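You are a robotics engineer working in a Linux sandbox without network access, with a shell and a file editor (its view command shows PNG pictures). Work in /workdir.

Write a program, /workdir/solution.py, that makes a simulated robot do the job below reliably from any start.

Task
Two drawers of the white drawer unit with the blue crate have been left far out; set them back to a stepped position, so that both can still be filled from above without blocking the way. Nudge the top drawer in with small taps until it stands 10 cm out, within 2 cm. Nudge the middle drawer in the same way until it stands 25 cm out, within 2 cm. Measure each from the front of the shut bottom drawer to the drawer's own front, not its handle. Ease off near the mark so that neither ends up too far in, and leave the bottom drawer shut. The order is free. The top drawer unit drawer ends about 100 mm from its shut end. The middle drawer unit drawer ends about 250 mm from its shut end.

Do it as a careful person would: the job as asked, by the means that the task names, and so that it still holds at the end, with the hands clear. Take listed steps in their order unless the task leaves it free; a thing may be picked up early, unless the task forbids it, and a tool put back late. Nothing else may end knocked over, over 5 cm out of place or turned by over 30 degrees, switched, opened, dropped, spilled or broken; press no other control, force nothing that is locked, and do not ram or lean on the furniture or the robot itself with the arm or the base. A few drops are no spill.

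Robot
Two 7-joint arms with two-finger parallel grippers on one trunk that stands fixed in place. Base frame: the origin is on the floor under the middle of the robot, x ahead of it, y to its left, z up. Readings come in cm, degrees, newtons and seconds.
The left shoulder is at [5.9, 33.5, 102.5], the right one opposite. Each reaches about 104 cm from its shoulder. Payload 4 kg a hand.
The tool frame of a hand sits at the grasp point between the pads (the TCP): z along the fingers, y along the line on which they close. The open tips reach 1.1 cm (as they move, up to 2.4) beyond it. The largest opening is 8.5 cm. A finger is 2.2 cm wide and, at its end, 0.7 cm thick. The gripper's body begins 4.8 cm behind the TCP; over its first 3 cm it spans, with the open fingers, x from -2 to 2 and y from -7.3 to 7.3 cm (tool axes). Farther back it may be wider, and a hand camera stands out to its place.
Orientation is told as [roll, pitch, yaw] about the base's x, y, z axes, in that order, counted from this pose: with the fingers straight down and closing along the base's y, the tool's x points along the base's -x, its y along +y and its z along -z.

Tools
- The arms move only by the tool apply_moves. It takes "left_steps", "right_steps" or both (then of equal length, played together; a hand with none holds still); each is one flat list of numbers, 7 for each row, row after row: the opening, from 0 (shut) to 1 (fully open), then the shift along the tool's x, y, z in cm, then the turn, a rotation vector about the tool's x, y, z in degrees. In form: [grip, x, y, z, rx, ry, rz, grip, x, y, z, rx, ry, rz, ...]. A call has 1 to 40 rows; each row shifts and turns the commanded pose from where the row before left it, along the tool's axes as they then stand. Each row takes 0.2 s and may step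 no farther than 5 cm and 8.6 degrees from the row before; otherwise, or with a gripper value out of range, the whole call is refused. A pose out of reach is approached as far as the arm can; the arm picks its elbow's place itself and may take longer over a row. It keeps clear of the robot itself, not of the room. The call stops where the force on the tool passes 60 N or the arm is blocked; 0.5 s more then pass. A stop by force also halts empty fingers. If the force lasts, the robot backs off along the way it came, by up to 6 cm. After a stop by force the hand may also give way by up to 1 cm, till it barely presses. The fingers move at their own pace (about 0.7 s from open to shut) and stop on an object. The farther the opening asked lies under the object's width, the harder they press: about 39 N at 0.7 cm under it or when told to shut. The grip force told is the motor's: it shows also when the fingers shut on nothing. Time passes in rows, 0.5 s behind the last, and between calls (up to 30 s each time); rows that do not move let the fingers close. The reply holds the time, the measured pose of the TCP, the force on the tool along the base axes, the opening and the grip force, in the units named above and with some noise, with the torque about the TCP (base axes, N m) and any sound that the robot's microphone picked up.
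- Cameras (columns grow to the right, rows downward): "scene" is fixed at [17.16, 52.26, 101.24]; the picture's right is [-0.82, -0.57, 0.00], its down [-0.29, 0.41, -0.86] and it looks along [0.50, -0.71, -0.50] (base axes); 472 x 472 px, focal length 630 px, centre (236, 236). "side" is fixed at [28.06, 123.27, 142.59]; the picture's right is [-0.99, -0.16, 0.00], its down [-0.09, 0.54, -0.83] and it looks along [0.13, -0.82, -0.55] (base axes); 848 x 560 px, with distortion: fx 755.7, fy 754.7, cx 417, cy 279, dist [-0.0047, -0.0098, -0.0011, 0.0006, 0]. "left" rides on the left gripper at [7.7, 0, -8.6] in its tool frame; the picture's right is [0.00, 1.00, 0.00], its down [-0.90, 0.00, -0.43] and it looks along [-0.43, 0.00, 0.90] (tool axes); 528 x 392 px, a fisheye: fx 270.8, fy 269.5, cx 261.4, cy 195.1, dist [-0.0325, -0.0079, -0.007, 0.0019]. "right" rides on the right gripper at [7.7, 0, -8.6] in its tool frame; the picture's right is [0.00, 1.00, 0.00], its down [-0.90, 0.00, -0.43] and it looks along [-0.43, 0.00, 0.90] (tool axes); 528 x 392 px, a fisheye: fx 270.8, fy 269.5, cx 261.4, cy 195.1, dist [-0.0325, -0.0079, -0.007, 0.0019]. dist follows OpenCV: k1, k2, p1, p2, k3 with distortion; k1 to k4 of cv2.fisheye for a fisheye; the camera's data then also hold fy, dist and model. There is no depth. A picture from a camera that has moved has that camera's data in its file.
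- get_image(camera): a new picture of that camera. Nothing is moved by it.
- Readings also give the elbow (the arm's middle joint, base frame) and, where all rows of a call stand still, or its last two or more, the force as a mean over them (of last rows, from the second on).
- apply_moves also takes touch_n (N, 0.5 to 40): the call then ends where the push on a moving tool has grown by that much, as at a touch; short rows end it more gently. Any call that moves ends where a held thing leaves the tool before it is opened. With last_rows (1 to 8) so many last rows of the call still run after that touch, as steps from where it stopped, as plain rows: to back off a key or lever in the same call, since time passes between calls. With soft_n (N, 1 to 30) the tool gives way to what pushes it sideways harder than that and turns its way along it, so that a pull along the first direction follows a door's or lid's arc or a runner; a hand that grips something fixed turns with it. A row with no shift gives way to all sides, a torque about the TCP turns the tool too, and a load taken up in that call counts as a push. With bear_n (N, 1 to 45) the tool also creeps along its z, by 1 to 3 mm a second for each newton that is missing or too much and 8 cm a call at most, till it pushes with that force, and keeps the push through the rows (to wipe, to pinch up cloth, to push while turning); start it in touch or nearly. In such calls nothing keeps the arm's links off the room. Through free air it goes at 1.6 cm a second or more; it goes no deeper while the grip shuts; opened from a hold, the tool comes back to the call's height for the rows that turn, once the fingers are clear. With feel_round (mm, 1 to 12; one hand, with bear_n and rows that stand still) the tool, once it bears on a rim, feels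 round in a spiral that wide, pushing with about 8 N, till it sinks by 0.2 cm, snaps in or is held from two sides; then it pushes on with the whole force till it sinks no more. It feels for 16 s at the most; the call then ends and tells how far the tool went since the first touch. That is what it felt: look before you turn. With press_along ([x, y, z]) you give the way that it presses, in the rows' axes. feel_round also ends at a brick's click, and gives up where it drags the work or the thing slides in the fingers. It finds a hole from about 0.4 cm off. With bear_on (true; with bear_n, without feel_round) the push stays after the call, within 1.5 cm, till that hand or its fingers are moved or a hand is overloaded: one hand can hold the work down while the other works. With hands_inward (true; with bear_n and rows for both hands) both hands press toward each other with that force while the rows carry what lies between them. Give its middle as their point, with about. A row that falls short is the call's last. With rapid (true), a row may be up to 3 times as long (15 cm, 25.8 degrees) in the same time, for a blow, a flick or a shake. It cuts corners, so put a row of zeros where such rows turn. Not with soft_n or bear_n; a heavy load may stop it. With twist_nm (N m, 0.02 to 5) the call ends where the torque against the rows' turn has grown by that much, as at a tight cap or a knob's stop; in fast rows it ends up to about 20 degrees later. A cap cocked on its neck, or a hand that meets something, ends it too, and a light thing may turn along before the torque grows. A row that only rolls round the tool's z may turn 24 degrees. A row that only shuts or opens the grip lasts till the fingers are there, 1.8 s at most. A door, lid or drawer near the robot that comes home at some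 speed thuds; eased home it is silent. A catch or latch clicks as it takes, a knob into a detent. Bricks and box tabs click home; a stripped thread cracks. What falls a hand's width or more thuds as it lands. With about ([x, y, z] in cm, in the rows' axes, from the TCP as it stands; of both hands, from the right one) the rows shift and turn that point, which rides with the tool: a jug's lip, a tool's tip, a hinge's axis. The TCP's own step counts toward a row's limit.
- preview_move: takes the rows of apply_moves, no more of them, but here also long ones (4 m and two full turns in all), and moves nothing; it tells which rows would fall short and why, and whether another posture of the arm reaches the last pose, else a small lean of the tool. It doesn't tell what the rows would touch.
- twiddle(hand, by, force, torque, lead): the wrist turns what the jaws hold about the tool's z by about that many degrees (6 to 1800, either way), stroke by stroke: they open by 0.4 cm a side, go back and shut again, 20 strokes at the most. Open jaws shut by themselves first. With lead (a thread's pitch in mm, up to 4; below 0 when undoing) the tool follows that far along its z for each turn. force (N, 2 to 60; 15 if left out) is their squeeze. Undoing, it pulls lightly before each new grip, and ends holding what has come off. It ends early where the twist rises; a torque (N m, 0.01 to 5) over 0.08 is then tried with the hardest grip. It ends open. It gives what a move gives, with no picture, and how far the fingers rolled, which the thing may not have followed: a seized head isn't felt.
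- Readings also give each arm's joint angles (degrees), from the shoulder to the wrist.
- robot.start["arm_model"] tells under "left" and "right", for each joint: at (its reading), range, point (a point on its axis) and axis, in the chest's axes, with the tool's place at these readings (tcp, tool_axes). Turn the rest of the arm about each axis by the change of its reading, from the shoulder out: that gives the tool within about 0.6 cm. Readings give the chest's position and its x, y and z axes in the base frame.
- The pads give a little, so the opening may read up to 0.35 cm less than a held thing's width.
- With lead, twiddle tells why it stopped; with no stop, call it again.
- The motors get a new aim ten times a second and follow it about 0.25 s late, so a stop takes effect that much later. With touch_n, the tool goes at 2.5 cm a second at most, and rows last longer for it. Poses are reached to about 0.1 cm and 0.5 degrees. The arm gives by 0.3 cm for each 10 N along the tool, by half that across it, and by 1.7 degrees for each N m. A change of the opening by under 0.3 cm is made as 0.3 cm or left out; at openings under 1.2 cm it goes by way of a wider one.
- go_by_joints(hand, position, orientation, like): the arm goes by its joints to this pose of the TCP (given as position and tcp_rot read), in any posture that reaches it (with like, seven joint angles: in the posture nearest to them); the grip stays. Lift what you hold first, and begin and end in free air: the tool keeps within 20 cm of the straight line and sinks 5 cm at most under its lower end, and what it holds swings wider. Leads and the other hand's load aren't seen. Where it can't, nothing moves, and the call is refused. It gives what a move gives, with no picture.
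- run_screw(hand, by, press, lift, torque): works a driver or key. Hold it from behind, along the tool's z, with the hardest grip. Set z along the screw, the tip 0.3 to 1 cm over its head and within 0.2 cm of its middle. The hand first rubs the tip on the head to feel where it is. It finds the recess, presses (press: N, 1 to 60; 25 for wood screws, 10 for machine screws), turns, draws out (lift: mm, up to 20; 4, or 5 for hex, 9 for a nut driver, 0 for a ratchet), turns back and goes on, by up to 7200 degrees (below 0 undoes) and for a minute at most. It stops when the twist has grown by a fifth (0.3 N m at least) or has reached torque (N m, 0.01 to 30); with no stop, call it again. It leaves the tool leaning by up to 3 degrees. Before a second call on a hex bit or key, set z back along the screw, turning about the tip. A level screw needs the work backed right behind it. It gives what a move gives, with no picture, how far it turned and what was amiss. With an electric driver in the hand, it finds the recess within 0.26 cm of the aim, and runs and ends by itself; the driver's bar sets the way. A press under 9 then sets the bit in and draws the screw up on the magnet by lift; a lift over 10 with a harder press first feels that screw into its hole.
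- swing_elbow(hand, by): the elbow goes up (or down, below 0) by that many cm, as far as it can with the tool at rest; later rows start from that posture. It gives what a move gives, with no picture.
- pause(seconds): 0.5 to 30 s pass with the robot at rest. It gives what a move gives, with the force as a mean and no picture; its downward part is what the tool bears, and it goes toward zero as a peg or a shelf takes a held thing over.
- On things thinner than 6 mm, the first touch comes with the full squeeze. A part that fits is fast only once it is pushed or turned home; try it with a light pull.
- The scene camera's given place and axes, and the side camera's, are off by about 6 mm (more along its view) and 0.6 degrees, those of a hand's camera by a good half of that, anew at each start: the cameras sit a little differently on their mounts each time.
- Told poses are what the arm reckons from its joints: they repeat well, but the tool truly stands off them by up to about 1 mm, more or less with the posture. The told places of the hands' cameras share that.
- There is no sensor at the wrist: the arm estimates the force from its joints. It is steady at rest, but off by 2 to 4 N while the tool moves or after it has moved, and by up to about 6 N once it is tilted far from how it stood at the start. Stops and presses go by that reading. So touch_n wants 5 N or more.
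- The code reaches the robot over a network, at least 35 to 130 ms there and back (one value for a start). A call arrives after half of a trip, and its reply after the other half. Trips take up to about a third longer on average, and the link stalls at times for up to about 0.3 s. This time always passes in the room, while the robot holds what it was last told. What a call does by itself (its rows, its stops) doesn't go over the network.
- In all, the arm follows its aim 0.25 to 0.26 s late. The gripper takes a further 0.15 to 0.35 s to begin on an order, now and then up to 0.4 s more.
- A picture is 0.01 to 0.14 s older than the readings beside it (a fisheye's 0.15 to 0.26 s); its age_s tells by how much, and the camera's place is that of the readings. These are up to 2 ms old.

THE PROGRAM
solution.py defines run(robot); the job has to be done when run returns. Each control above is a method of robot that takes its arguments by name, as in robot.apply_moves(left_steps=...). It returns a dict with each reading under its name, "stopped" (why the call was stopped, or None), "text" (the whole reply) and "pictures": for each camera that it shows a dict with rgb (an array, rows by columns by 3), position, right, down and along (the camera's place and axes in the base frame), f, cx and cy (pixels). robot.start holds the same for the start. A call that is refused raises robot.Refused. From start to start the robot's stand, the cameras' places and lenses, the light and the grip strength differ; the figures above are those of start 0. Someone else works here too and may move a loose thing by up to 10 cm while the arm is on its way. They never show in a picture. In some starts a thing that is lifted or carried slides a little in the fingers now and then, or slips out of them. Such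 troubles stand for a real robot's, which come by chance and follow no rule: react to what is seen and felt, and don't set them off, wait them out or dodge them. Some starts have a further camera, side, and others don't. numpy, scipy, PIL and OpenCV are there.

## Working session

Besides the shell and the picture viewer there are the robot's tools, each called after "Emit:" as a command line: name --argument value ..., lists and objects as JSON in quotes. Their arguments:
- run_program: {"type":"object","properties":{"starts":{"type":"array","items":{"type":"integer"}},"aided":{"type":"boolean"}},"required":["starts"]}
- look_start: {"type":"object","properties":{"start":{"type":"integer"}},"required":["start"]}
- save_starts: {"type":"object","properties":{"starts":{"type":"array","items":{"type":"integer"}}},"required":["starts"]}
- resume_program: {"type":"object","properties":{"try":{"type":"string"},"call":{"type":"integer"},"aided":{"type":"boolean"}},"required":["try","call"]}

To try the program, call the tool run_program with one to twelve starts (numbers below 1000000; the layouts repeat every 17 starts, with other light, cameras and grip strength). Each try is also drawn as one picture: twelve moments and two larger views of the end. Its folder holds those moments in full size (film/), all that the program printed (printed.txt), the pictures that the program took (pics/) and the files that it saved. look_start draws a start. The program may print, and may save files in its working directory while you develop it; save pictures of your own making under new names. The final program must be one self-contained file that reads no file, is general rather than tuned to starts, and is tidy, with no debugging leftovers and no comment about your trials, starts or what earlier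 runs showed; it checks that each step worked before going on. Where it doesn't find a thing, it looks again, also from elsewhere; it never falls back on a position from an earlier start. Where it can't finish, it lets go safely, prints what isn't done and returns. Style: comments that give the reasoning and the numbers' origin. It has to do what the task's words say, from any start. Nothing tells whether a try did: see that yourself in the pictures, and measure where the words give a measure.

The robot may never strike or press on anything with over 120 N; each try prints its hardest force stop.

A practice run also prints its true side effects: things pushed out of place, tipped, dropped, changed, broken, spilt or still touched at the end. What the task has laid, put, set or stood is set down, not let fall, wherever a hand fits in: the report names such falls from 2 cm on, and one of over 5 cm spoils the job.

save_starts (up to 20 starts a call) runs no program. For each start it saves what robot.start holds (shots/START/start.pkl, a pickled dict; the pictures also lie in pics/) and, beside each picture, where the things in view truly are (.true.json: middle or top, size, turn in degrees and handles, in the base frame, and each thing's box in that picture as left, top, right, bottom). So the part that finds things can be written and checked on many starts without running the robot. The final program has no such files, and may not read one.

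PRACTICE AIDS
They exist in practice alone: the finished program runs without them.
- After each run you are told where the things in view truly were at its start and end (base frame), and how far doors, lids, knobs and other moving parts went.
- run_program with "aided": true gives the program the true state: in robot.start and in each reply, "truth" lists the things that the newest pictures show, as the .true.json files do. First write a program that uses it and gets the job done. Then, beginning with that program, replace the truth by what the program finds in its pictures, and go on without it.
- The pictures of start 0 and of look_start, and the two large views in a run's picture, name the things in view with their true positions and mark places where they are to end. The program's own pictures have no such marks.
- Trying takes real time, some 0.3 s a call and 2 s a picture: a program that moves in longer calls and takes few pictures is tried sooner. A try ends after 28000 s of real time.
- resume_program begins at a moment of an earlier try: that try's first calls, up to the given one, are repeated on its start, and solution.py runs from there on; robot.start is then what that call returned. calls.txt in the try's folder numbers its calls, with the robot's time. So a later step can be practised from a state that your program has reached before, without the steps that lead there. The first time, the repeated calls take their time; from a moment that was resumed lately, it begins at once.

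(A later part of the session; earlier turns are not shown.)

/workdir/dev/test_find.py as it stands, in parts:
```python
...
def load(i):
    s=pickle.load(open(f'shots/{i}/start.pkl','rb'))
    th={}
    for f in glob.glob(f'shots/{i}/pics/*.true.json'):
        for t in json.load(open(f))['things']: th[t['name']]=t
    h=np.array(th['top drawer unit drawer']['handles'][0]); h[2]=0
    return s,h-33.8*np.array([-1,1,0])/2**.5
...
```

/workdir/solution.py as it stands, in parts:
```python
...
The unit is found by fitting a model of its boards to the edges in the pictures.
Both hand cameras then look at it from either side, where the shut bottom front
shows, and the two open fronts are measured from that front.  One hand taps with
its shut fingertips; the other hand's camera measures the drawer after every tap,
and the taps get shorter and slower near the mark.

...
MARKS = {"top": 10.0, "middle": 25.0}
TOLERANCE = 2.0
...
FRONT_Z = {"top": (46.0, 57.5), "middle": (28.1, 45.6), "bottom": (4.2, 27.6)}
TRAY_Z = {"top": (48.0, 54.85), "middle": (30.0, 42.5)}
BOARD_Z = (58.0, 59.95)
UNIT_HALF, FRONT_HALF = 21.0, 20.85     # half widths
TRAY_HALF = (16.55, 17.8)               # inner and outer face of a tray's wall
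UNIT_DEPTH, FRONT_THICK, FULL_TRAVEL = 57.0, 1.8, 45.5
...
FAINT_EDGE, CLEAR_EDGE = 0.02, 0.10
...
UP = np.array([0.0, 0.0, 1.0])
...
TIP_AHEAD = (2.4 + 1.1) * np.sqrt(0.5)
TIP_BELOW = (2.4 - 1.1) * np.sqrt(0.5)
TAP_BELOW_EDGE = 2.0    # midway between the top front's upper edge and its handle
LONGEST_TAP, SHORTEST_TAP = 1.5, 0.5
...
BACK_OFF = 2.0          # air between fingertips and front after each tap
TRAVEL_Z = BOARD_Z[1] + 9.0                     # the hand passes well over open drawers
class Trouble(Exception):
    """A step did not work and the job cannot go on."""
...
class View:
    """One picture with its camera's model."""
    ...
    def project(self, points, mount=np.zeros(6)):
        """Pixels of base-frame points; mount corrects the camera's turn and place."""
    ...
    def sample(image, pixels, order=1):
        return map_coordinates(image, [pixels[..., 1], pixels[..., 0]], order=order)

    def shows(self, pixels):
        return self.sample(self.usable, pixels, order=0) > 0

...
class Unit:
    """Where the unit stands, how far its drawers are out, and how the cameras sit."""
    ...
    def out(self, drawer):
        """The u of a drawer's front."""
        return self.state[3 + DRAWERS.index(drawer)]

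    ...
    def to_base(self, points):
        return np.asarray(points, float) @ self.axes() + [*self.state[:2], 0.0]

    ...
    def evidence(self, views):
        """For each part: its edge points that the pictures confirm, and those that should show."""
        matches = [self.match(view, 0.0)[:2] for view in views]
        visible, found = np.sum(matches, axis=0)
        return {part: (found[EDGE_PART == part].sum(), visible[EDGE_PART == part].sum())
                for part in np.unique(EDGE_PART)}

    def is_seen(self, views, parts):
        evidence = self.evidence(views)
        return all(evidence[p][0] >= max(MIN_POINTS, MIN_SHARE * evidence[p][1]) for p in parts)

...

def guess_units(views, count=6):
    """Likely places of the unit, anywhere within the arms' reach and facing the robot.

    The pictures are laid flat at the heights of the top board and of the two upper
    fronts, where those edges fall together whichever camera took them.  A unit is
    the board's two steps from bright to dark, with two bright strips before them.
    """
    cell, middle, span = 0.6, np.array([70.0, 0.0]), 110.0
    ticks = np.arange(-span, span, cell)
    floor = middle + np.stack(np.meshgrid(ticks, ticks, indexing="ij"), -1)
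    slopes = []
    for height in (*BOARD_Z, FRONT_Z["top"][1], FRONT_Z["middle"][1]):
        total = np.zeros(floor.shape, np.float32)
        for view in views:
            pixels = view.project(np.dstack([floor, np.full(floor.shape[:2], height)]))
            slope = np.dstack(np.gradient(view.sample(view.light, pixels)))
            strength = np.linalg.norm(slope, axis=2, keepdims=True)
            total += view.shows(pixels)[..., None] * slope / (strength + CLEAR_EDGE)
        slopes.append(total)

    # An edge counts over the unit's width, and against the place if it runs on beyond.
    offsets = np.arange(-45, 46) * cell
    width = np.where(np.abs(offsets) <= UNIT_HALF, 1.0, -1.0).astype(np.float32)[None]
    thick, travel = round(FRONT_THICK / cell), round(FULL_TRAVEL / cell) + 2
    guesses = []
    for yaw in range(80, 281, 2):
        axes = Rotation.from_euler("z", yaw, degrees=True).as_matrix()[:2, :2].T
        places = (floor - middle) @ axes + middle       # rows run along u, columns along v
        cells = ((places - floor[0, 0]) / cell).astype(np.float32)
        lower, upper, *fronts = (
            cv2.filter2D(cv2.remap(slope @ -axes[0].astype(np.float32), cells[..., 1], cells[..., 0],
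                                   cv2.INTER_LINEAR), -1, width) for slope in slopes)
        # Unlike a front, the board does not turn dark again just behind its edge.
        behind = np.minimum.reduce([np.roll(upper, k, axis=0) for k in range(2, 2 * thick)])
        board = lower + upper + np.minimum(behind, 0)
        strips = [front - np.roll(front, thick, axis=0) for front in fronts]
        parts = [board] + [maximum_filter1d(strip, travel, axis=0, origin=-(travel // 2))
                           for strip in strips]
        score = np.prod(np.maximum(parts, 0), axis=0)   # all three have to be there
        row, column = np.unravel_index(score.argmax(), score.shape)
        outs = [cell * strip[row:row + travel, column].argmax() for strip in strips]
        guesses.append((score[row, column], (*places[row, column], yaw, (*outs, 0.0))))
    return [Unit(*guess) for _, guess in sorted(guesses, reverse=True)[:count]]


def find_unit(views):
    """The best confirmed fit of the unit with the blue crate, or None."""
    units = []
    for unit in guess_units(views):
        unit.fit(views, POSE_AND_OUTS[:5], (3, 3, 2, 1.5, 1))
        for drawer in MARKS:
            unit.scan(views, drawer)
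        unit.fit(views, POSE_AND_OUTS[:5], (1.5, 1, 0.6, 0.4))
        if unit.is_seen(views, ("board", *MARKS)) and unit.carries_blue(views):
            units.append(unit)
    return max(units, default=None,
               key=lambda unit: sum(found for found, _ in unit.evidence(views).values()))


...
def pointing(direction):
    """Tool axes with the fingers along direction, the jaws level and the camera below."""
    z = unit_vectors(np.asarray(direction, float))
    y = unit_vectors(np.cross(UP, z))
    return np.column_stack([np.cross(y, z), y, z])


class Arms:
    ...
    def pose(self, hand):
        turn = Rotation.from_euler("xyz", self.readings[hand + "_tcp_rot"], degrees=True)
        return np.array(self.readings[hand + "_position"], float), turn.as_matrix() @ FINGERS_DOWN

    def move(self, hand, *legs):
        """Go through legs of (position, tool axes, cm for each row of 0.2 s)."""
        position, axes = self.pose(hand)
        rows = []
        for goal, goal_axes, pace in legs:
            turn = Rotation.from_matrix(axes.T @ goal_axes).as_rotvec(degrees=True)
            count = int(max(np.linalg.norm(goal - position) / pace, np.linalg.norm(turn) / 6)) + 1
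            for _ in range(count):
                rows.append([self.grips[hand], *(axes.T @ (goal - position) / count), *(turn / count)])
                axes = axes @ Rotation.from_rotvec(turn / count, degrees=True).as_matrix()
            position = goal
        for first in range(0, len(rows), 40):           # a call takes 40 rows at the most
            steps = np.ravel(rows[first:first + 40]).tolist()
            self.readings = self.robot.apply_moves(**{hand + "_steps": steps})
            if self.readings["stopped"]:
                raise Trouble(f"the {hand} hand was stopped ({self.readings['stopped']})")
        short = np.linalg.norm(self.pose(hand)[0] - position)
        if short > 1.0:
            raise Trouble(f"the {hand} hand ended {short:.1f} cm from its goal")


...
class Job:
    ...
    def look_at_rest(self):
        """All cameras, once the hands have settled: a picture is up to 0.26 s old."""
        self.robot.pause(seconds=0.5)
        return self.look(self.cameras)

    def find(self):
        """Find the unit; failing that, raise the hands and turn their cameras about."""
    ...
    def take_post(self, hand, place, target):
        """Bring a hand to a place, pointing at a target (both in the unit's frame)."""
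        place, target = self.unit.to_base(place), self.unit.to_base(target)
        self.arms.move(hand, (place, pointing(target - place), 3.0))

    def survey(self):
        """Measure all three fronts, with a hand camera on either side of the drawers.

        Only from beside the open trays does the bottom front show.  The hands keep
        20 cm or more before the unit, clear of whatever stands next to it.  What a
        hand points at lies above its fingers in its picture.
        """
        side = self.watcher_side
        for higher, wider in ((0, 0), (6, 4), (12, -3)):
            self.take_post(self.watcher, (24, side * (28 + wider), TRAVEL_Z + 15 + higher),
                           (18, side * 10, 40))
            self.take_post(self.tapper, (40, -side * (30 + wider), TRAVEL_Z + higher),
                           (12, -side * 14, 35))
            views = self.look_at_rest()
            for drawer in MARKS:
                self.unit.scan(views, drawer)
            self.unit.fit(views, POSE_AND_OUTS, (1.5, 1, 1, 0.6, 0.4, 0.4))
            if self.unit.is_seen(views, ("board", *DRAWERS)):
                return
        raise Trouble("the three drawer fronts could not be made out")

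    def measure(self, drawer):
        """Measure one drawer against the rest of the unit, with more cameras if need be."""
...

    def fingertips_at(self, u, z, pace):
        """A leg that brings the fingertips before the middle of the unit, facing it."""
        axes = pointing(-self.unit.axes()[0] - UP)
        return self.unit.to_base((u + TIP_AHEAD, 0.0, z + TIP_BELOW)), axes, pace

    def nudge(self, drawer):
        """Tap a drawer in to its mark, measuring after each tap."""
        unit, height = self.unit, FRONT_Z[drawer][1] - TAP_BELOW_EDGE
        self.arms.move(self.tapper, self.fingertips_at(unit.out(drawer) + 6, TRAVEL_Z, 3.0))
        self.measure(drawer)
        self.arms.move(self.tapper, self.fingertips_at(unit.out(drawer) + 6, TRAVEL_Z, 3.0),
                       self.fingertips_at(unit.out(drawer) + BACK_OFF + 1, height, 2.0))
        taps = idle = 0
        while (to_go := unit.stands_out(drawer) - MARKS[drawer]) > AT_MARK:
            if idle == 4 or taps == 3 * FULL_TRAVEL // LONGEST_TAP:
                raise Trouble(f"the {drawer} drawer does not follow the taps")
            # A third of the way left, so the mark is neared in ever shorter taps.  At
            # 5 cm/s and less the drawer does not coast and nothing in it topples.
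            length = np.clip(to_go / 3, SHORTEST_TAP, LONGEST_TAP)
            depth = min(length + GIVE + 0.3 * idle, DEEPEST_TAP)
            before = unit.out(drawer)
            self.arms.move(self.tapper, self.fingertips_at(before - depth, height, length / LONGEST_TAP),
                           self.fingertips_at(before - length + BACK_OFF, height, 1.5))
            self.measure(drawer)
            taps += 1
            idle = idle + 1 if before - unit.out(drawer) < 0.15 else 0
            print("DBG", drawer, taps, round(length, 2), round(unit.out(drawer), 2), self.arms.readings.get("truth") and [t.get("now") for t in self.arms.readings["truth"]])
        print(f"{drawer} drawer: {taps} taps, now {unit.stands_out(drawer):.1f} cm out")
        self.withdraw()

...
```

```bash
cd /workdir; grep -E "^(17|34|33|27) " dev/b.txt; python3 - <<'E'
s=open('solution.py').read()
old=s[s.index("def guess_units"):s.index("def find_unit")]
new='''def guess_units(views, count=6):
    """Likely places of the unit, anywhere within the arms' reach and facing the robot.

    The pictures are laid flat at the heights of the unit's edges, where these fall
    together whichever camera took them.  A unit is the board's two steps from bright
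    to dark, the top tray's walls leading from it, and two bright strips before it.
    """
    cell, middle, span = 0.6, np.array([70.0, 0.0]), 110.0
    ticks = np.arange(-span, span, cell)
    floor = middle + np.stack(np.meshgrid(ticks, ticks, indexing="ij"), -1)
    slopes = []
    for height in (TRAY_Z["top"][1], *BOARD_Z, FRONT_Z["top"][1], FRONT_Z["middle"][1]):
        total = np.zeros(floor.shape, np.float32)
        for view in views:
            pixels = view.project(np.dstack([floor, np.full(floor.shape[:2], height)]))
            slope = np.dstack(np.gradient(view.sample(view.light, pixels)))
            strength = np.linalg.norm(slope, axis=2, keepdims=True)
            total += view.shows(pixels)[..., None] * slope / (strength + CLEAR_EDGE)
        slopes.append(total)

    def in_cells(length):
        return round(length / cell)

    def ahead(image, du, dv=0.0):
        """The image's value that far along u and v from each cell."""
        return np.roll(image, (-in_cells(du), -in_cells(dv)), axis=(0, 1))

    # An edge counts over the unit's width, and against the place if it runs on beyond.
    width = np.pad(np.ones((1, in_cells(2 * UNIT_HALF) + 1)), ((0, 0), (10, 10)), constant_values=-1)
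    least_out = min(MARKS.values()) - TOLERANCE         # less is not "left far out"
    travel = in_cells(FULL_TRAVEL - least_out) + 2
    guesses = []
    for yaw in range(80, 281, 2):
        axes = Rotation.from_euler("z", yaw, degrees=True).as_matrix()[:2, :2].T.astype(np.float32)
        places = (floor - middle) @ axes + middle       # rows run along u, columns along v
        rows, columns = np.moveaxis((places - floor[0, 0]) / cell, -1, 0).astype(np.float32)
        rise_v, *falls_u = (cv2.remap(slope @ way, columns, rows, cv2.INTER_LINEAR)
                            for slope, way in zip(slopes, [axes[1]] + 4 * [-axes[0]]))
        lower, upper, *fronts = (cv2.filter2D(fall, -1, width) for fall in falls_u)
        # Unlike a front, the board does not turn dark again just behind its edge.
        behind = np.min([ahead(upper, -du) for du in np.arange(2, 6) * cell], axis=0)
        board = lower + upper + np.minimum(behind, 0)
        rise_v = cv2.blur(rise_v, (1, in_cells(least_out)))
        walls = sum(side * inward * ahead(rise_v, least_out / 2, side * half)
                    for side in (-1, 1) for half, inward in zip(TRAY_HALF, (1, -1)))
        strips = [ahead(front - ahead(front, -FRONT_THICK), least_out) for front in fronts]
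        parts = [board, walls] + [maximum_filter1d(strip, travel, axis=0, origin=-(travel // 2))
                                  for strip in strips]
        score = np.prod(np.maximum(parts, 0), axis=0)   # all of them have to be there
        row, column = np.unravel_index(score.argmax(), score.shape)
        outs = [least_out + cell * strip[row:row + travel, column].argmax() for strip in strips]
        guesses.append((score[row, column], (*places[row, column], yaw, (*outs, 0.0))))
    return [Unit(*guess) for _, guess in sorted(guesses, reverse=True)[:count]]


'''
s=s.replace(old,new)
s=s.replace('unit.is_seen(views, ("board", *MARKS)) and unit.carries_blue','unit.is_seen(views, ("board", "top tray", *MARKS)) and unit.carries_blue')
open('solution.py','w').write(s)
E
cat > dev/test_guess.py <<'E'
import sys,time,numpy as np
sys.path.insert(0,'.');sys.path.insert(0,'dev')
import solution as S
from test_find import load,Rot
cams=sys.argv[1].split(','); seed=int(sys.argv[2]); bad=0; E=[]
for i in map(int,sys.argv[3:]):
    s,o=load(i); rng=np.random.default_rng(i+seed*100); move=seed>0
    a=rng.uniform(-20,110)*move; R=Rot.from_euler('z',a,degrees=True).as_matrix(); o2=o+move*np.array([rng.uniform(-25,25),rng.uniform(-30,70),0])
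    views=[]
    for n,p in s['pictures'].items():
        if n in cams:
            p=dict(p); p['position']=R@(p['position']-o)+o2
            for k in('right','down','along'):p[k]=R@p[k]
            views.append(S.View(n,p))
    tr=np.array([o2[0],o2[1],135+a,30,40,0])
    g=S.guess_units(views,3); u=S.find_unit(views)
    e=None if u is None else u.state-tr
    if np.abs(g[0].state-tr).max()>3 or e is None or np.abs(e).max()>.8: print(i,(g[0].state-tr).round(1),None if e is None else (e.round(2),{str(k):f'{a}/{b}' for k,(a,b) in u.evidence(views).items()}),flush=True)
    if e is not None:E.append(e)
print(cams,len(E),np.abs(E).max(0).round(2),np.std(E,0).round(2))
E
export OMP_NUM_THREADS=1 OPENBLAS_NUM_THREADS=1
(python3 dev/test_guess.py scene,side,left,right 0 $(seq 0 36) > dev/a.txt &  python3 dev/test_guess.py scene,left,right 1 $(seq 0 36) > dev/b.txt; wait); cat dev/a.txt; echo; cat dev/b.txt
```

```text
17 guess [-20.6 -21.4  -0.9 -30.  -29.8   0. ] fit (array([ 2.9 , -4.03,  0.04, -0.42, -0.49,  0.  ]), {'board': '66/79', 'bottom': '0/10', 'middle': '133/188', 'middle tray': '7/45', 'top': '151/203', 'top tray': '15/76'}) 1.2 4.1
27 guess [-0.6 -0.6  0.3 -0.6 -1.   0. ] fit (array([-0.13, -0.61, -0.02, -0.23, -0.33,  0.  ]), {'board': '63/81', 'bottom': '27/27', 'middle': '202/208', 'middle tray': '58/60', 'top': '155/162', 'top tray': '91/97'}) 1.2 4.2
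33 guess [-30.1   3.4   1.3 -30.  -30.4   0. ] fit (array([-0.15,  0.1 ,  0.31, -0.16, -0.19,  0.  ]), {'board': '61/64', 'bottom': '21/21', 'middle': '172/180', 'middle tray': '55/58', 'top': '175/178', 'top tray': '83/85'}) 1.1 4.0
34 guess [-12.4  27.8   0.5 -30.  -30.4   0. ] fit (array([-4.93, -1.94, -0.01, -0.02,  0.01,  0.  ]), {'board': '76/88', 'bottom': '1/29', 'middle': '165/210', 'middle tray': '24/69', 'top': '147/203', 'top tray': '11/74'}) 1.2 4.2
18 [ -1.5   0.9   1.   -1.6 -21.2   0. ] (array([ 0.14, -0.  ,  0.01,  0.01, -0.01,  0.  ]), {'board': '159/160', 'bottom': '38/42', 'middle': '236/279', 'middle tray': '103/104', 'top': '241/255', 'top tray': '138/148'})
['scene', 'side', 'left', 'right'] 37 [0.53 0.65 0.27 0.13 0.19 0.  ] [0.2  0.21 0.13 0.06 0.07 0.  ]

['scene', 'left', 'right'] 37 [0.62 0.63 0.33 0.23 0.33 0.  ] [0.24 0.2  0.15 0.08 0.09 0.  ]
```

Emit:
run_program --starts '[0,1,2]' --aided true

```text
start 0: the program ran to its end; ended at 11 s after 2 calls; force stops 0; side effects: none; picture: runs/005_start0/film.png
truly, at the start (base frame, cm): top drawer unit drawer middle [75.7, -16.3, 50.3], slid to 30.0 (shut 0.0, open 45.5); middle drawer unit drawer middle [68.4, -9.0, 34.8], slid to 40.0 (shut 0.0, open 45.5); sticky notes middle [81.6, -21.3, 49.5], turned -100.0 degrees
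truly, at the end (base frame, cm): top drawer unit drawer middle [75.7, -16.3, 50.3], slid to 30.0 (shut 0.0, open 45.5); middle drawer unit drawer middle [68.4, -9.0, 34.8], slid to 40.0 (shut 0.0, open 45.5)
truly, parts that move: top drawer unit drawer slides from 0 (shut) to 455 (open) mm: 300 at the start, 300 to 300 on the way, 300 at the end; middle drawer unit drawer slides from 0 (shut) to 455 (open) mm: 400 at the start, 400 to 400 on the way, 400 at the end
Stopped: the left hand ended 8.9 cm from its goal.
Not done: the top drawer stands 30.1 cm out, not 10; the middle drawer stands 40.0 cm out, not 25.

start 1: the program ran to its end; ended at 11 s after 2 calls; force stops 0; side effects: none; picture: runs/005_start1/film.png
truly, at the start (base frame, cm): top drawer unit drawer middle [79.2, -12.8, 50.3], slid to 30.0 (shut 0.0, open 45.5); middle drawer unit drawer middle [71.9, -5.4, 34.8], slid to 40.0 (shut 0.0, open 45.5); sticky notes middle [85.1, -17.7, 49.5], turned -100.0 degrees
truly, at the end (base frame, cm): top drawer unit drawer middle [79.2, -12.8, 50.3], slid to 30.0 (shut 0.0, open 45.5); middle drawer unit drawer middle [71.9, -5.4, 34.8], slid to 40.0 (shut 0.0, open 45.5)
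truly, parts that move: top drawer unit drawer slides from 0 (shut) to 455 (open) mm: 300 at the start, 300 to 300 on the way, 300 at the end; middle drawer unit drawer slides from 0 (shut) to 455 (open) mm: 400 at the start, 400 to 400 on the way, 400 at the end
Stopped: the left hand ended 14.0 cm from its goal.
Not done: the top drawer stands 30.0 cm out, not 10; the middle drawer stands 40.0 cm out, not 25.

start 2: the program ran to its end; ended at 11 s after 2 calls; force stops 0; side effects: none; picture: runs/005_start2/film.png
truly, at the start (base frame, cm): top drawer unit drawer middle [75.7, -9.2, 50.3], slid to 30.0 (shut 0.0, open 45.5); middle drawer unit drawer middle [68.4, -1.9, 34.8], slid to 40.0 (shut 0.0, open 45.5); sticky notes middle [81.6, -14.2, 49.5], turned -100.0 degrees
truly, at the end (base frame, cm): top drawer unit drawer middle [75.7, -9.2, 50.3], slid to 30.0 (shut 0.0, open 45.5); middle drawer unit drawer middle [68.4, -1.9, 34.8], slid to 40.0 (shut 0.0, open 45.5)
truly, parts that move: top drawer unit drawer slides from 0 (shut) to 455 (open) mm: 300 at the start, 300 to 300 on the way, 300 at the end; middle drawer unit drawer slides from 0 (shut) to 455 (open) mm: 400 at the start, 400 to 400 on the way, 400 at the end
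Stopped: the left hand ended 12.4 cm from its goal.
Not done: the top drawer stands 30.1 cm out, not 10; the middle drawer stands 40.1 cm out, not 25.
```

```bash
cd /workdir; cp solution.py dev/main.py; cat >> solution.py <<'E'

def run(robot):
    job=Job(robot); job.find(); u=job.unit
    print(u.state, job.tapper, job.watcher_side)
    def pv(hand,place,target):
        place, target = u.to_base(place), u.to_base(target)
        p,R=job.arms.pose(hand); Q=pointing(target-place)
        r=robot.preview_move(**{hand+'_steps':[0.,*map(float,R.T@(place-p)),*map(float,Rotation.from_matrix(R.T@Q).as_rotvec(degrees=True))]})
        return {k:v for k,v in r.items() if k!='pictures'}
    for place,target in [((40,-30,69),(12,-14,35)),((40,-30,69),(22,-24,35)),((36,-30,69),(18,-26,35)),((30,-30,72),(14,-26,35)),((40,-28,72),(15,-24,35)),((34,-32,69),(14,-32,35))]:
        print(place,target,pv('left',place,target))
    job.take_post('right',(24,28,84),(18,10,40)); print(job.arms.readings['text'])
    try: job.take_post('left',(40,-30,69),(12,-14,35))
    except Trouble as t: print(t)
    print(job.arms.readings['text'])
    job.look_at_rest()
E
```

```text
(no output)
```

Emit:
run_program --starts '[1]' --aided true

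```text
start 1: the program ran to its end; ended at 12 s after 13 calls; force stops 0; side effects: none; picture: runs/006_start1/film.png
truly, at the start (base frame, cm): top drawer unit drawer middle [79.2, -12.8, 50.3], slid to 30.0 (shut 0.0, open 45.5); middle drawer unit drawer middle [71.9, -5.4, 34.8], slid to 40.0 (shut 0.0, open 45.5); sticky notes middle [85.1, -17.7, 49.5], turned -100.0 degrees
truly, at the end (base frame, cm): top drawer unit drawer middle [79.2, -12.8, 50.3], slid to 30.0 (shut 0.0, open 45.5); middle drawer unit drawer middle [71.9, -5.4, 34.8], slid to 40.0 (shut 0.0, open 45.5)
truly, parts that move: top drawer unit drawer slides from 0 (shut) to 455 (open) mm: 300 at the start, 300 to 300 on the way, 300 at the end; middle drawer unit drawer slides from 0 (shut) to 455 (open) mm: 400 at the start, 400 to 400 on the way, 400 at the end
 at the shoulder); short by 8.6 cm and 13.0 degrees; another posture of the arm reaches the last pose)', 'left hand would fall short': 'row 1 (row 1: joint 7 at its end (1 is at the shoulder); short by 8.6 cm and 13.0 degrees; another posture of the arm reaches the last pose)', 'truth': [{'name': 'top drawer unit drawer', 'centre': [79.2, -12.8, 50.3], 'handles': [[62.2, 4.2, 51.6]], 'moves': 'slides', 'axis': [-0.71, 0.71, 0.0], 'now': 30.0, 'shut_open': [0.0, 45.5]}, {'name': 'middle drawer unit drawer', 'centre': [71.9, -5.4, 34.8], 'handles': [[55.2, 11.3, 36.8]], 'moves': 'slides', 'axis': [-0.71, 0.71, 0.0], 'now': 40.0, 'shut_open': [0.0, 45.5]}, {'name': 'sticky notes', 'centre': [85.1, -17.7, 49.5], 'size': [7.6, 7.6, 1.0], 'yaw': -100.0, 'tilt': 0, 'foot_top_z': [49.0, 50.0]}]}
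time: 7.8
left_position: [47.52, 26.3, 74.51]
left_tcp_rot: [0.0, 0.0, 0.0]
left_ft_force: [1.8, 0.1, 0.1]
left_moment: [-0.01, 0.24, -0.03]
left_gripper_width: 8.52
left_grasp_force: 0.0
left_joint angles: [-10.3, 46.5, -28.6, 110.9, 39.9, 32.8, 134.7]
left_elbow: [35.7, 38.99, 131.7]
right_position: [48.89, -22.7, 84.06]
right_tcp_rot: [-0.1, -23.2, 26.5]
right_ft_force: [-0.3, 0.4, 0.6]
right_moment: [-0.09, -0.04, 0.11]
right_gripper_width: 8.52
right_grasp_force: 0.1
right_joint angles: [-11.0, 28.2, -25.7, 126.9, 48.5, 7.2, 149.6]
right_elbow: [25.21, -37.31, 139.71]
right joints allow a turn about the tool's z of: [360.0, -50.0]
chest position: [-0.01, 0.01, 102.49]
chest axes: [[1.0, -0.0001, 0.0], [0.0001, 1.0, 0.0], [0.0, 0.0, 1.0]]
the left hand ended 14.0 cm from its goal
time: 10.7
left_position: [64.97, 28.13, 71.41]
left_tcp_rot: [-8.0, -24.4, -38.6]
left_ft_force: [-0.6, 1.3, 2.0]
left_moment: [-0.03, -0.31, 0.14]
left_gripper_width: 0.0
left_grasp_force: 34.4
left_joint angles: [-42.5, 92.4, -85.2, 89.0, 87.0, 60.1, 175.3]
left_elbow: [36.3, 62.23, 101.3]
left hand out of reach, approached as far as the arm can: row 9 (row 9: joint 7 at its end (1 is at the shoulder); short by 1.3 cm and 4.0 degrees)
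right_position: [48.89, -22.68, 84.03]
right_tcp_rot: [-0.1, -23.2, 26.5]
right_ft_force: [-0.9, 1.3, 2.3]
right_moment: [-0.23, 0.07, 0.04]
right_gripper_width: 8.52
right_grasp_force: 0.0
right_joint angles: [-11.0, 28.2, -25.7, 126.9, 48.6, 7.2, 149.6]
right_elbow: [25.21, -37.31, 139.71]
left joints allow a turn about the tool's z of: [0.0, -360.0]
chest position: [-0.01, 0.01, 102.49]
chest axes: [[1.0, 0.0001, 0.0], [-0.0001, 1.0, 0.0], [0.0, 0.0, 1.0]]
```

```bash
cd /workdir; cut -c1-330 runs/006_start1/printed.txt | head -8; ls runs/006_start1/pics
```

```text
[ 85.65658942 -19.97204154 134.82778645  30.02162794  40.00483636
   0.        ] left 1.0
(40, -30, 69) (12, -14, 35) {'stopped': None, 'text': 'left hand would fall short: row 1 (row 1: joint 7 at its end (1 is at the shoulder); short by 14.1 cm and 38.0 degrees; another posture of the arm reaches the last pose)', 'left hand would fall short': 'row 1 (row 1: joint 7 at its end (1 is at the shoulder); short by 14.1 c
(40, -30, 69) (22, -24, 35) {'stopped': None, 'text': 'left hand would fall short: row 1 (row 1: joint 7 at its end (1 is at the shoulder); short by 11.4 cm and 25.0 degrees; another posture of the arm reaches the last pose)', 'left hand would fall short': 'row 1 (row 1: joint 7 at its end (1 is at the shoulder); short by 11.4 c
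(36, -30, 69) (18, -26, 35) {'stopped': None, 'text': 'left hand would fall short: row 1 (row 1: joint 7 at its end (1 is at the shoulder); short by 11.0 cm and 21.0 degrees; another posture of the arm reaches the last pose)', 'left hand would fall short': 'row 1 (row 1: joint 7 at its end (1 is at the shoulder); short by 11.0 c
(30, -30, 72) (14, -26, 35) {'stopped': None, 'text': 'left hand would fall short: row 1 (row 1: joint 7 at its end (1 is at the shoulder); short by 13.7 cm and 23.0 degrees; another posture of the arm reaches the last pose)', 'left hand would fall short': 'row 1 (row 1: joint 7 at its end (1 is at the shoulder); short by 13.7 c
(40, -28, 72) (15, -24, 35) {'stopped': None, 'text': 'left hand would fall short: row 1 (row 1: joint 7 at its end (1 is at the shoulder); short by 7.5 cm and 16.0 degrees; another posture of the arm reaches the last pose)', 'left hand would fall short': 'row 1 (row 1: joint 7 at its end (1 is at the shoulder); short by 7.5 cm 
(34, -32, 69) (14, -32, 35) {'stopped': None, 'text': 'left hand would fall short: row 1 (row 1: joint 7 at its end (1 is at the shoulder); short by 8.6 cm and 13.0 degrees; another posture of the arm reaches the last pose)', 'left hand would fall short': 'row 1 (row 1: joint 7 at its end (1 is at the shoulder); short by 8.6 cm 
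000_left.json
000_left.png
000_right.json
000_right.png
000_scene.json
000_scene.png
000_side.json
000_side.png
012_scene.json
012_scene.png
013_right.json
013_right.png
014_left.json
014_left.png
015_side.json
015_side.png
```

```bash
cd /workdir; cp dev/main.py solution.py; python3 - <<'E'
s=open('solution.py').read()
s=s.replace('''    def move(self, hand, *legs):
''','''    def reaching(self, hand, places, axes):
        """The tool axes, rolled about the fingers as little as lets the hand reach these places.

        The roll matters neither for looking nor for tapping, but the last joint has
        little travel left.  Each place is previewed with 15 degrees to spare either way.
        """
        grip = self.grips[hand]
        spare = [value for roll in (15.0, -30.0, 15.0) for value in (grip, 0, 0, 0, 0, 0, roll)]
        for roll in (0, -15, 15, -30, 30, -45, 45, -60, 60):
            rolled = axes @ Rotation.from_euler("z", roll, degrees=True).as_matrix()
            (position, now), steps = self.pose(hand), []
            for place in places:
                turn = Rotation.from_matrix(now.T @ rolled).as_rotvec(degrees=True)
                steps += [grip, *(now.T @ (place - position)).tolist(), *turn.tolist(), *spare]
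                position, now = place, rolled
            if "short" not in self.robot.preview_move(**{hand + "_steps": steps})["text"]:
                print("DBG roll", hand, roll)
                return rolled
        raise Trouble(f"the {hand} hand cannot reach where it has to go")

    def move(self, hand, *legs):
''')
s=s.replace('''        short = np.linalg.norm(self.pose(hand)[0] - position)
''','''        short = np.linalg.norm(self.pose(hand)[0] - position)
        print("DBG", hand, self.readings["time"], round(short, 2), self.readings[hand + "_joint angles"], self.readings[hand + "_elbow"])
''')
s=s.replace('''        self.arms.move(hand, (place, pointing(target - place), 3.0))
''','''        self.arms.move(hand, (place, self.arms.reaching(hand, [place], pointing(target - place)), 3.0))
''')
old=s[s.index("    def fingertips_at"):s.index("        taps = idle = 0")]
new='''    def nudge(self, drawer):
        """Tap a drawer in to its mark, measuring after each tap."""
        unit, height = self.unit, FRONT_Z[drawer][1] - TAP_BELOW_EDGE

        def tips_at(u, z=height):
            """The TCP's place for fingertips before the middle of the unit."""
            return unit.to_base((u + TIP_AHEAD, 0.0, z + TIP_BELOW))

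        def way_down():
            return tips_at(unit.out(drawer) + 6, TRAVEL_Z), tips_at(unit.out(drawer) + BACK_OFF + 1)

        axes = self.arms.reaching(self.tapper, [*way_down(), tips_at(MARKS[drawer] - 1)],
                                  pointing(-unit.axes()[0] - UP))
        self.arms.move(self.tapper, (way_down()[0], axes, 3.0))
        self.measure(drawer)    # still there? The hand comes down just before it.
        self.arms.move(self.tapper, *((place, axes, 2.0) for place in way_down()))
'''
s=s.replace(old,new)
s=s.replace('''            self.arms.move(self.tapper, self.fingertips_at(before - depth, height, length / LONGEST_TAP),
                           self.fingertips_at(before - length + BACK_OFF, height, 1.5))
''','''            self.arms.move(self.tapper, (tips_at(before - depth), axes, length / LONGEST_TAP),
                           (tips_at(before - length + BACK_OFF), axes, 1.5))
''')
open('solution.py','w').write(s)
E
```

```text
(no output)
```

Emit:
run_program --starts '[1]' --aided true

```text
start 1: the program ran to its end; ended at 8 s after 11 calls; force stops 0; side effects: none; picture: runs/007_start1/film.png
truly, at the start (base frame, cm): top drawer unit drawer middle [79.2, -12.8, 50.3], slid to 30.0 (shut 0.0, open 45.5); middle drawer unit drawer middle [71.9, -5.4, 34.8], slid to 40.0 (shut 0.0, open 45.5); sticky notes middle [85.1, -17.7, 49.5], turned -100.0 degrees
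truly, at the end (base frame, cm): top drawer unit drawer middle [79.2, -12.8, 50.3], slid to 30.0 (shut 0.0, open 45.5); middle drawer unit drawer middle [71.9, -5.4, 34.8], slid to 40.0 (shut 0.0, open 45.5)
truly, parts that move: top drawer unit drawer slides from 0 (shut) to 455 (open) mm: 300 at the start, 300 to 300 on the way, 300 at the end; middle drawer unit drawer slides from 0 (shut) to 455 (open) mm: 400 at the start, 400 to 400 on the way, 400 at the end
DBG roll right 0
DBG right 7.6 0.05 [-10.6, 28.2, -25.2, 127.0, 48.8, 6.7, 149.4] [25.21, -37.21, 139.71]
Stopped: the left hand cannot reach where it has to go.
Not done: the top drawer stands 30.0 cm out, not 10; the middle drawer stands 40.0 cm out, not 25.
```

```bash
cd /workdir; cp solution.py dev/main.py; cat >> solution.py <<'E'

def run(robot):
    job=Job(robot); job.find(); u=job.unit
    def pv(hand,place,target,roll):
        place, target = u.to_base(place), u.to_base(target)
        p,R=job.arms.pose(hand); Q=pointing(target-place)@Rotation.from_euler('z',roll,degrees=True).as_matrix()
        r=robot.preview_move(**{hand+'_steps':[0.,*map(float,R.T@(place-p)),*map(float,Rotation.from_matrix(R.T@Q).as_rotvec(degrees=True))]})
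        return r['text'].replace('left hand would fall short: row 1 (row 1: ','').replace(' (1 is at the shoulder)','')[:90]
    for place,target in [((40,-30,69),(12,-14,35)),((40,-30,69),(22,-24,35)),((46,-26,69),(12,-24,35)),((34,-28,72),(20,-28,35)),((36,-28,72),(30,-26,35))]:
        for roll in (-90,-60,-30,0,30):
            print(place,target,roll,pv('left',place,target,roll))
E
```

```text
(no output)
```

Emit:
run_program --starts '[1]' --aided true

```text
start 1: the program ran to its end; ended at 7 s after 25 calls; force stops 0; side effects: none; picture: runs/008_start1/film.png
truly, at the start (base frame, cm): top drawer unit drawer middle [79.2, -12.8, 50.3], slid to 30.0 (shut 0.0, open 45.5); middle drawer unit drawer middle [71.9, -5.4, 34.8], slid to 40.0 (shut 0.0, open 45.5); sticky notes middle [85.1, -17.7, 49.5], turned -100.0 degrees
truly, at the end (base frame, cm): top drawer unit drawer middle [79.2, -12.8, 50.3], slid to 30.0 (shut 0.0, open 45.5); middle drawer unit drawer middle [71.9, -5.4, 34.8], slid to 40.0 (shut 0.0, open 45.5); sticky notes middle [85.1, -17.7, 49.5], turned -100.0 degrees
truly, parts that move: top drawer unit drawer slides from 0 (shut) to 455 (open) mm: 300 at the start, 300 to 300 on the way, 300 at the end; middle drawer unit drawer slides from 0 (shut) to 455 (open) mm: 400 at the start, 400 to 400 on the way, 400 at the end
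(40, -30, 69) (12, -14, 35) -90 every row is in reach
(40, -30, 69) (12, -14, 35) -60 joint 7 at its end; short by 5.3 cm and 8.0 degrees; another posture of the arm reaches th
(40, -30, 69) (12, -14, 35) -30 joint 7 at its end; short by 10.7 cm and 20.0 degrees; another posture of the arm reaches 
(40, -30, 69) (12, -14, 35) 0 joint 7 at its end; short by 14.1 cm and 38.0 degrees; another posture of the arm reaches 
(40, -30, 69) (12, -14, 35) 30 joint 7 at its end; short by 16.0 cm and 56.0 degrees; another posture of the arm reaches 
(40, -30, 69) (22, -24, 35) -90 every row is in reach
(40, -30, 69) (22, -24, 35) -60 every row is in reach
(40, -30, 69) (22, -24, 35) -30 joint 7 at its end; short by 6.3 cm and 8.0 degrees; another posture of the arm reaches th
(40, -30, 69) (22, -24, 35) 0 joint 7 at its end; short by 11.4 cm and 25.0 degrees; another posture of the arm reaches 
(40, -30, 69) (22, -24, 35) 30 joint 7 at its end; short by 14.7 cm and 44.0 degrees; another posture of the arm reaches 
(46, -26, 69) (12, -24, 35) -90 every row is in reach
(46, -26, 69) (12, -24, 35) -60 every row is in reach
(46, -26, 69) (12, -24, 35) -30 every row is in reach
(46, -26, 69) (12, -24, 35) 0 joint 7 at its end; short by 3.7 cm and 9.0 degrees; another posture of the arm reaches th
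(46, -26, 69) (12, -24, 35) 30 every row is in reach
(34, -28, 72) (20, -28, 35) -90 every row is in reach
(34, -28, 72) (20, -28, 35) -60 every row is in reach
(34, -28, 72) (20, -28, 35) -30 every row is in reach
(34, -28, 72) (20, -28, 35) 0 joint 7 at its end; short by 6.7 cm and 10.0 degrees; another posture of the arm reaches t
(34, -28, 72) (20, -28, 35) 30 joint 7 at its end; short by 12.6 cm and 28.0 degrees; another posture of the arm reaches 
(36, -28, 72) (30, -26, 35) -90 every row is in reach
(36, -28, 72) (30, -26, 35) -60 every row is in reach
(36, -28, 72) (30, -26, 35) -30 joint 7 at its end; short by 5.6 cm and 6.0 degrees; another posture of the arm reaches th
(36, -28, 72) (30, -26, 35) 0 joint 7 at its end; short by 11.9 cm and 23.0 degrees; another posture of the arm reaches 
(36, -28, 72) (30, -26, 35) 30 joint 7 at its end; short by 15.9 cm and 46.0 degrees; another posture of the arm reaches
```

```bash
cd /workdir; cat runs/008_start1/printed.txt
```

```text
(40, -30, 69) (12, -14, 35) -90 every row is in reach
(40, -30, 69) (12, -14, 35) -60 joint 7 at its end; short by 5.3 cm and 8.0 degrees; another posture of the arm reaches th
(40, -30, 69) (12, -14, 35) -30 joint 7 at its end; short by 10.7 cm and 20.0 degrees; another posture of the arm reaches 
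(40, -30, 69) (12, -14, 35) 0 joint 7 at its end; short by 14.1 cm and 38.0 degrees; another posture of the arm reaches 
(40, -30, 69) (12, -14, 35) 30 joint 7 at its end; short by 16.0 cm and 56.0 degrees; another posture of the arm reaches 
(40, -30, 69) (22, -24, 35) -90 every row is in reach
(40, -30, 69) (22, -24, 35) -60 every row is in reach
(40, -30, 69) (22, -24, 35) -30 joint 7 at its end; short by 6.3 cm and 8.0 degrees; another posture of the arm reaches th
(40, -30, 69) (22, -24, 35) 0 joint 7 at its end; short by 11.4 cm and 25.0 degrees; another posture of the arm reaches 
(40, -30, 69) (22, -24, 35) 30 joint 7 at its end; short by 14.7 cm and 44.0 degrees; another posture of the arm reaches 
(46, -26, 69) (12, -24, 35) -90 every row is in reach
(46, -26, 69) (12, -24, 35) -60 every row is in reach
(46, -26, 69) (12, -24, 35) -30 every row is in reach
(46, -26, 69) (12, -24, 35) 0 joint 7 at its end; short by 3.7 cm and 9.0 degrees; another posture of the arm reaches th
(46, -26, 69) (12, -24, 35) 30 every row is in reach
(34, -28, 72) (20, -28, 35) -90 every row is in reach
(34, -28, 72) (20, -28, 35) -60 every row is in reach
(34, -28, 72) (20, -28, 35) -30 every row is in reach
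(34, -28, 72) (20, -28, 35) 0 joint 7 at its end; short by 6.7 cm and 10.0 degrees; another posture of the arm reaches t
(34, -28, 72) (20, -28, 35) 30 joint 7 at its end; short by 12.6 cm and 28.0 degrees; another posture of the arm reaches 
(36, -28, 72) (30, -26, 35) -90 every row is in reach
(36, -28, 72) (30, -26, 35) -60 every row is in reach
(36, -28, 72) (30, -26, 35) -30 joint 7 at its end; short by 5.6 cm and 6.0 degrees; another posture of the arm reaches th
(36, -28, 72) (30, -26, 35) 0 joint 7 at its end; short by 11.9 cm and 23.0 degrees; another posture of the arm reaches 
(36, -28, 72) (30, -26, 35) 30 joint 7 at its end; short by 15.9 cm and 46.0 degrees; another posture of the arm reaches 
```

```bash
cd /workdir; python3 -c "
import cv2,numpy as np
a=[cv2.resize(cv2.imread(f'runs/006_start1/pics/{k}.png'),None,fx=2,fy=2,interpolation=cv2.INTER_CUBIC) for k in ('013_right','014_left')]
cv2.imwrite('dev/c1.png',np.hstack(a))
"
```

```text
(no output)
```

View /workdir/dev/c1.png

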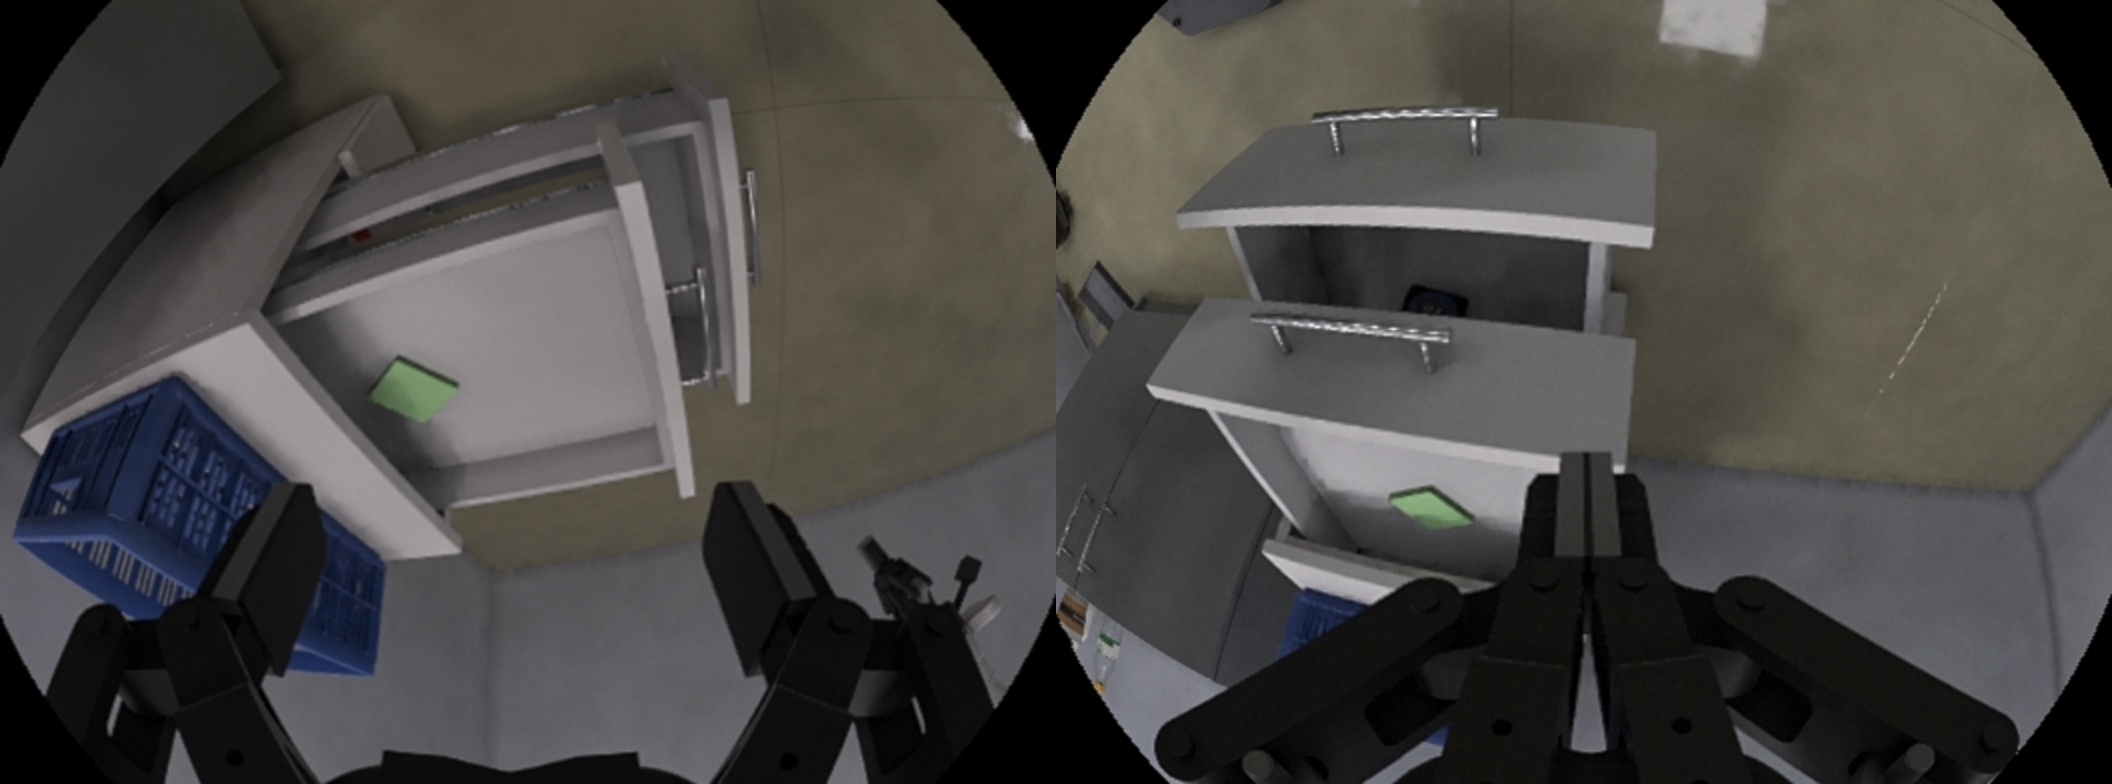

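```bash
cd /workdir; cp dev/main.py solution.py; python3 - <<'E'
s=open('solution.py').read()
old=s[s.index("    def survey(self):"):s.index("            views = self.look_at_rest()\n            for drawer in MARKS:")]
new='''    def survey(self):
        """Measure all three fronts, with both hands well clear of the drawers.

        The watching hand hangs beside the open trays: only from there does the bottom
        front show, and the other two are seen edge on.  It keeps 20 cm or more before
        the unit, clear of whatever stands next to it.  If a front doesn't show, it
        tries from elsewhere.
        """
        side = self.watcher_side
        for u, v, z in ((24, 28, 82), (20, 32, 74), (28, 25, 88)):
            self.take_post(self.watcher, (u, side * v, z), (15, side * 10, 40))
            self.take_post(self.tapper, (FULL_TRAVEL, 0, TRAVEL_Z), (FULL_TRAVEL - TRAVEL_Z, 0, 0))
'''
s=s.replace(old,new)
s=s.replace('''Both hand cameras then look at it from either side, where the shut bottom front
shows, and the two open fronts are measured from that front.  One hand taps with
its shut fingertips; the other hand's camera measures the drawer after every tap,
and the taps get shorter and slower near the mark.''','''One hand then holds its camera beside the drawers, where the shut bottom front
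shows, and the two open fronts are measured from that front.  The other hand taps
with its shut fingertips.  The drawer is measured after every tap, and the taps get
shorter and slower near the mark.''')
open('solution.py','w').write(s)
E
```

```text
(no output)
```

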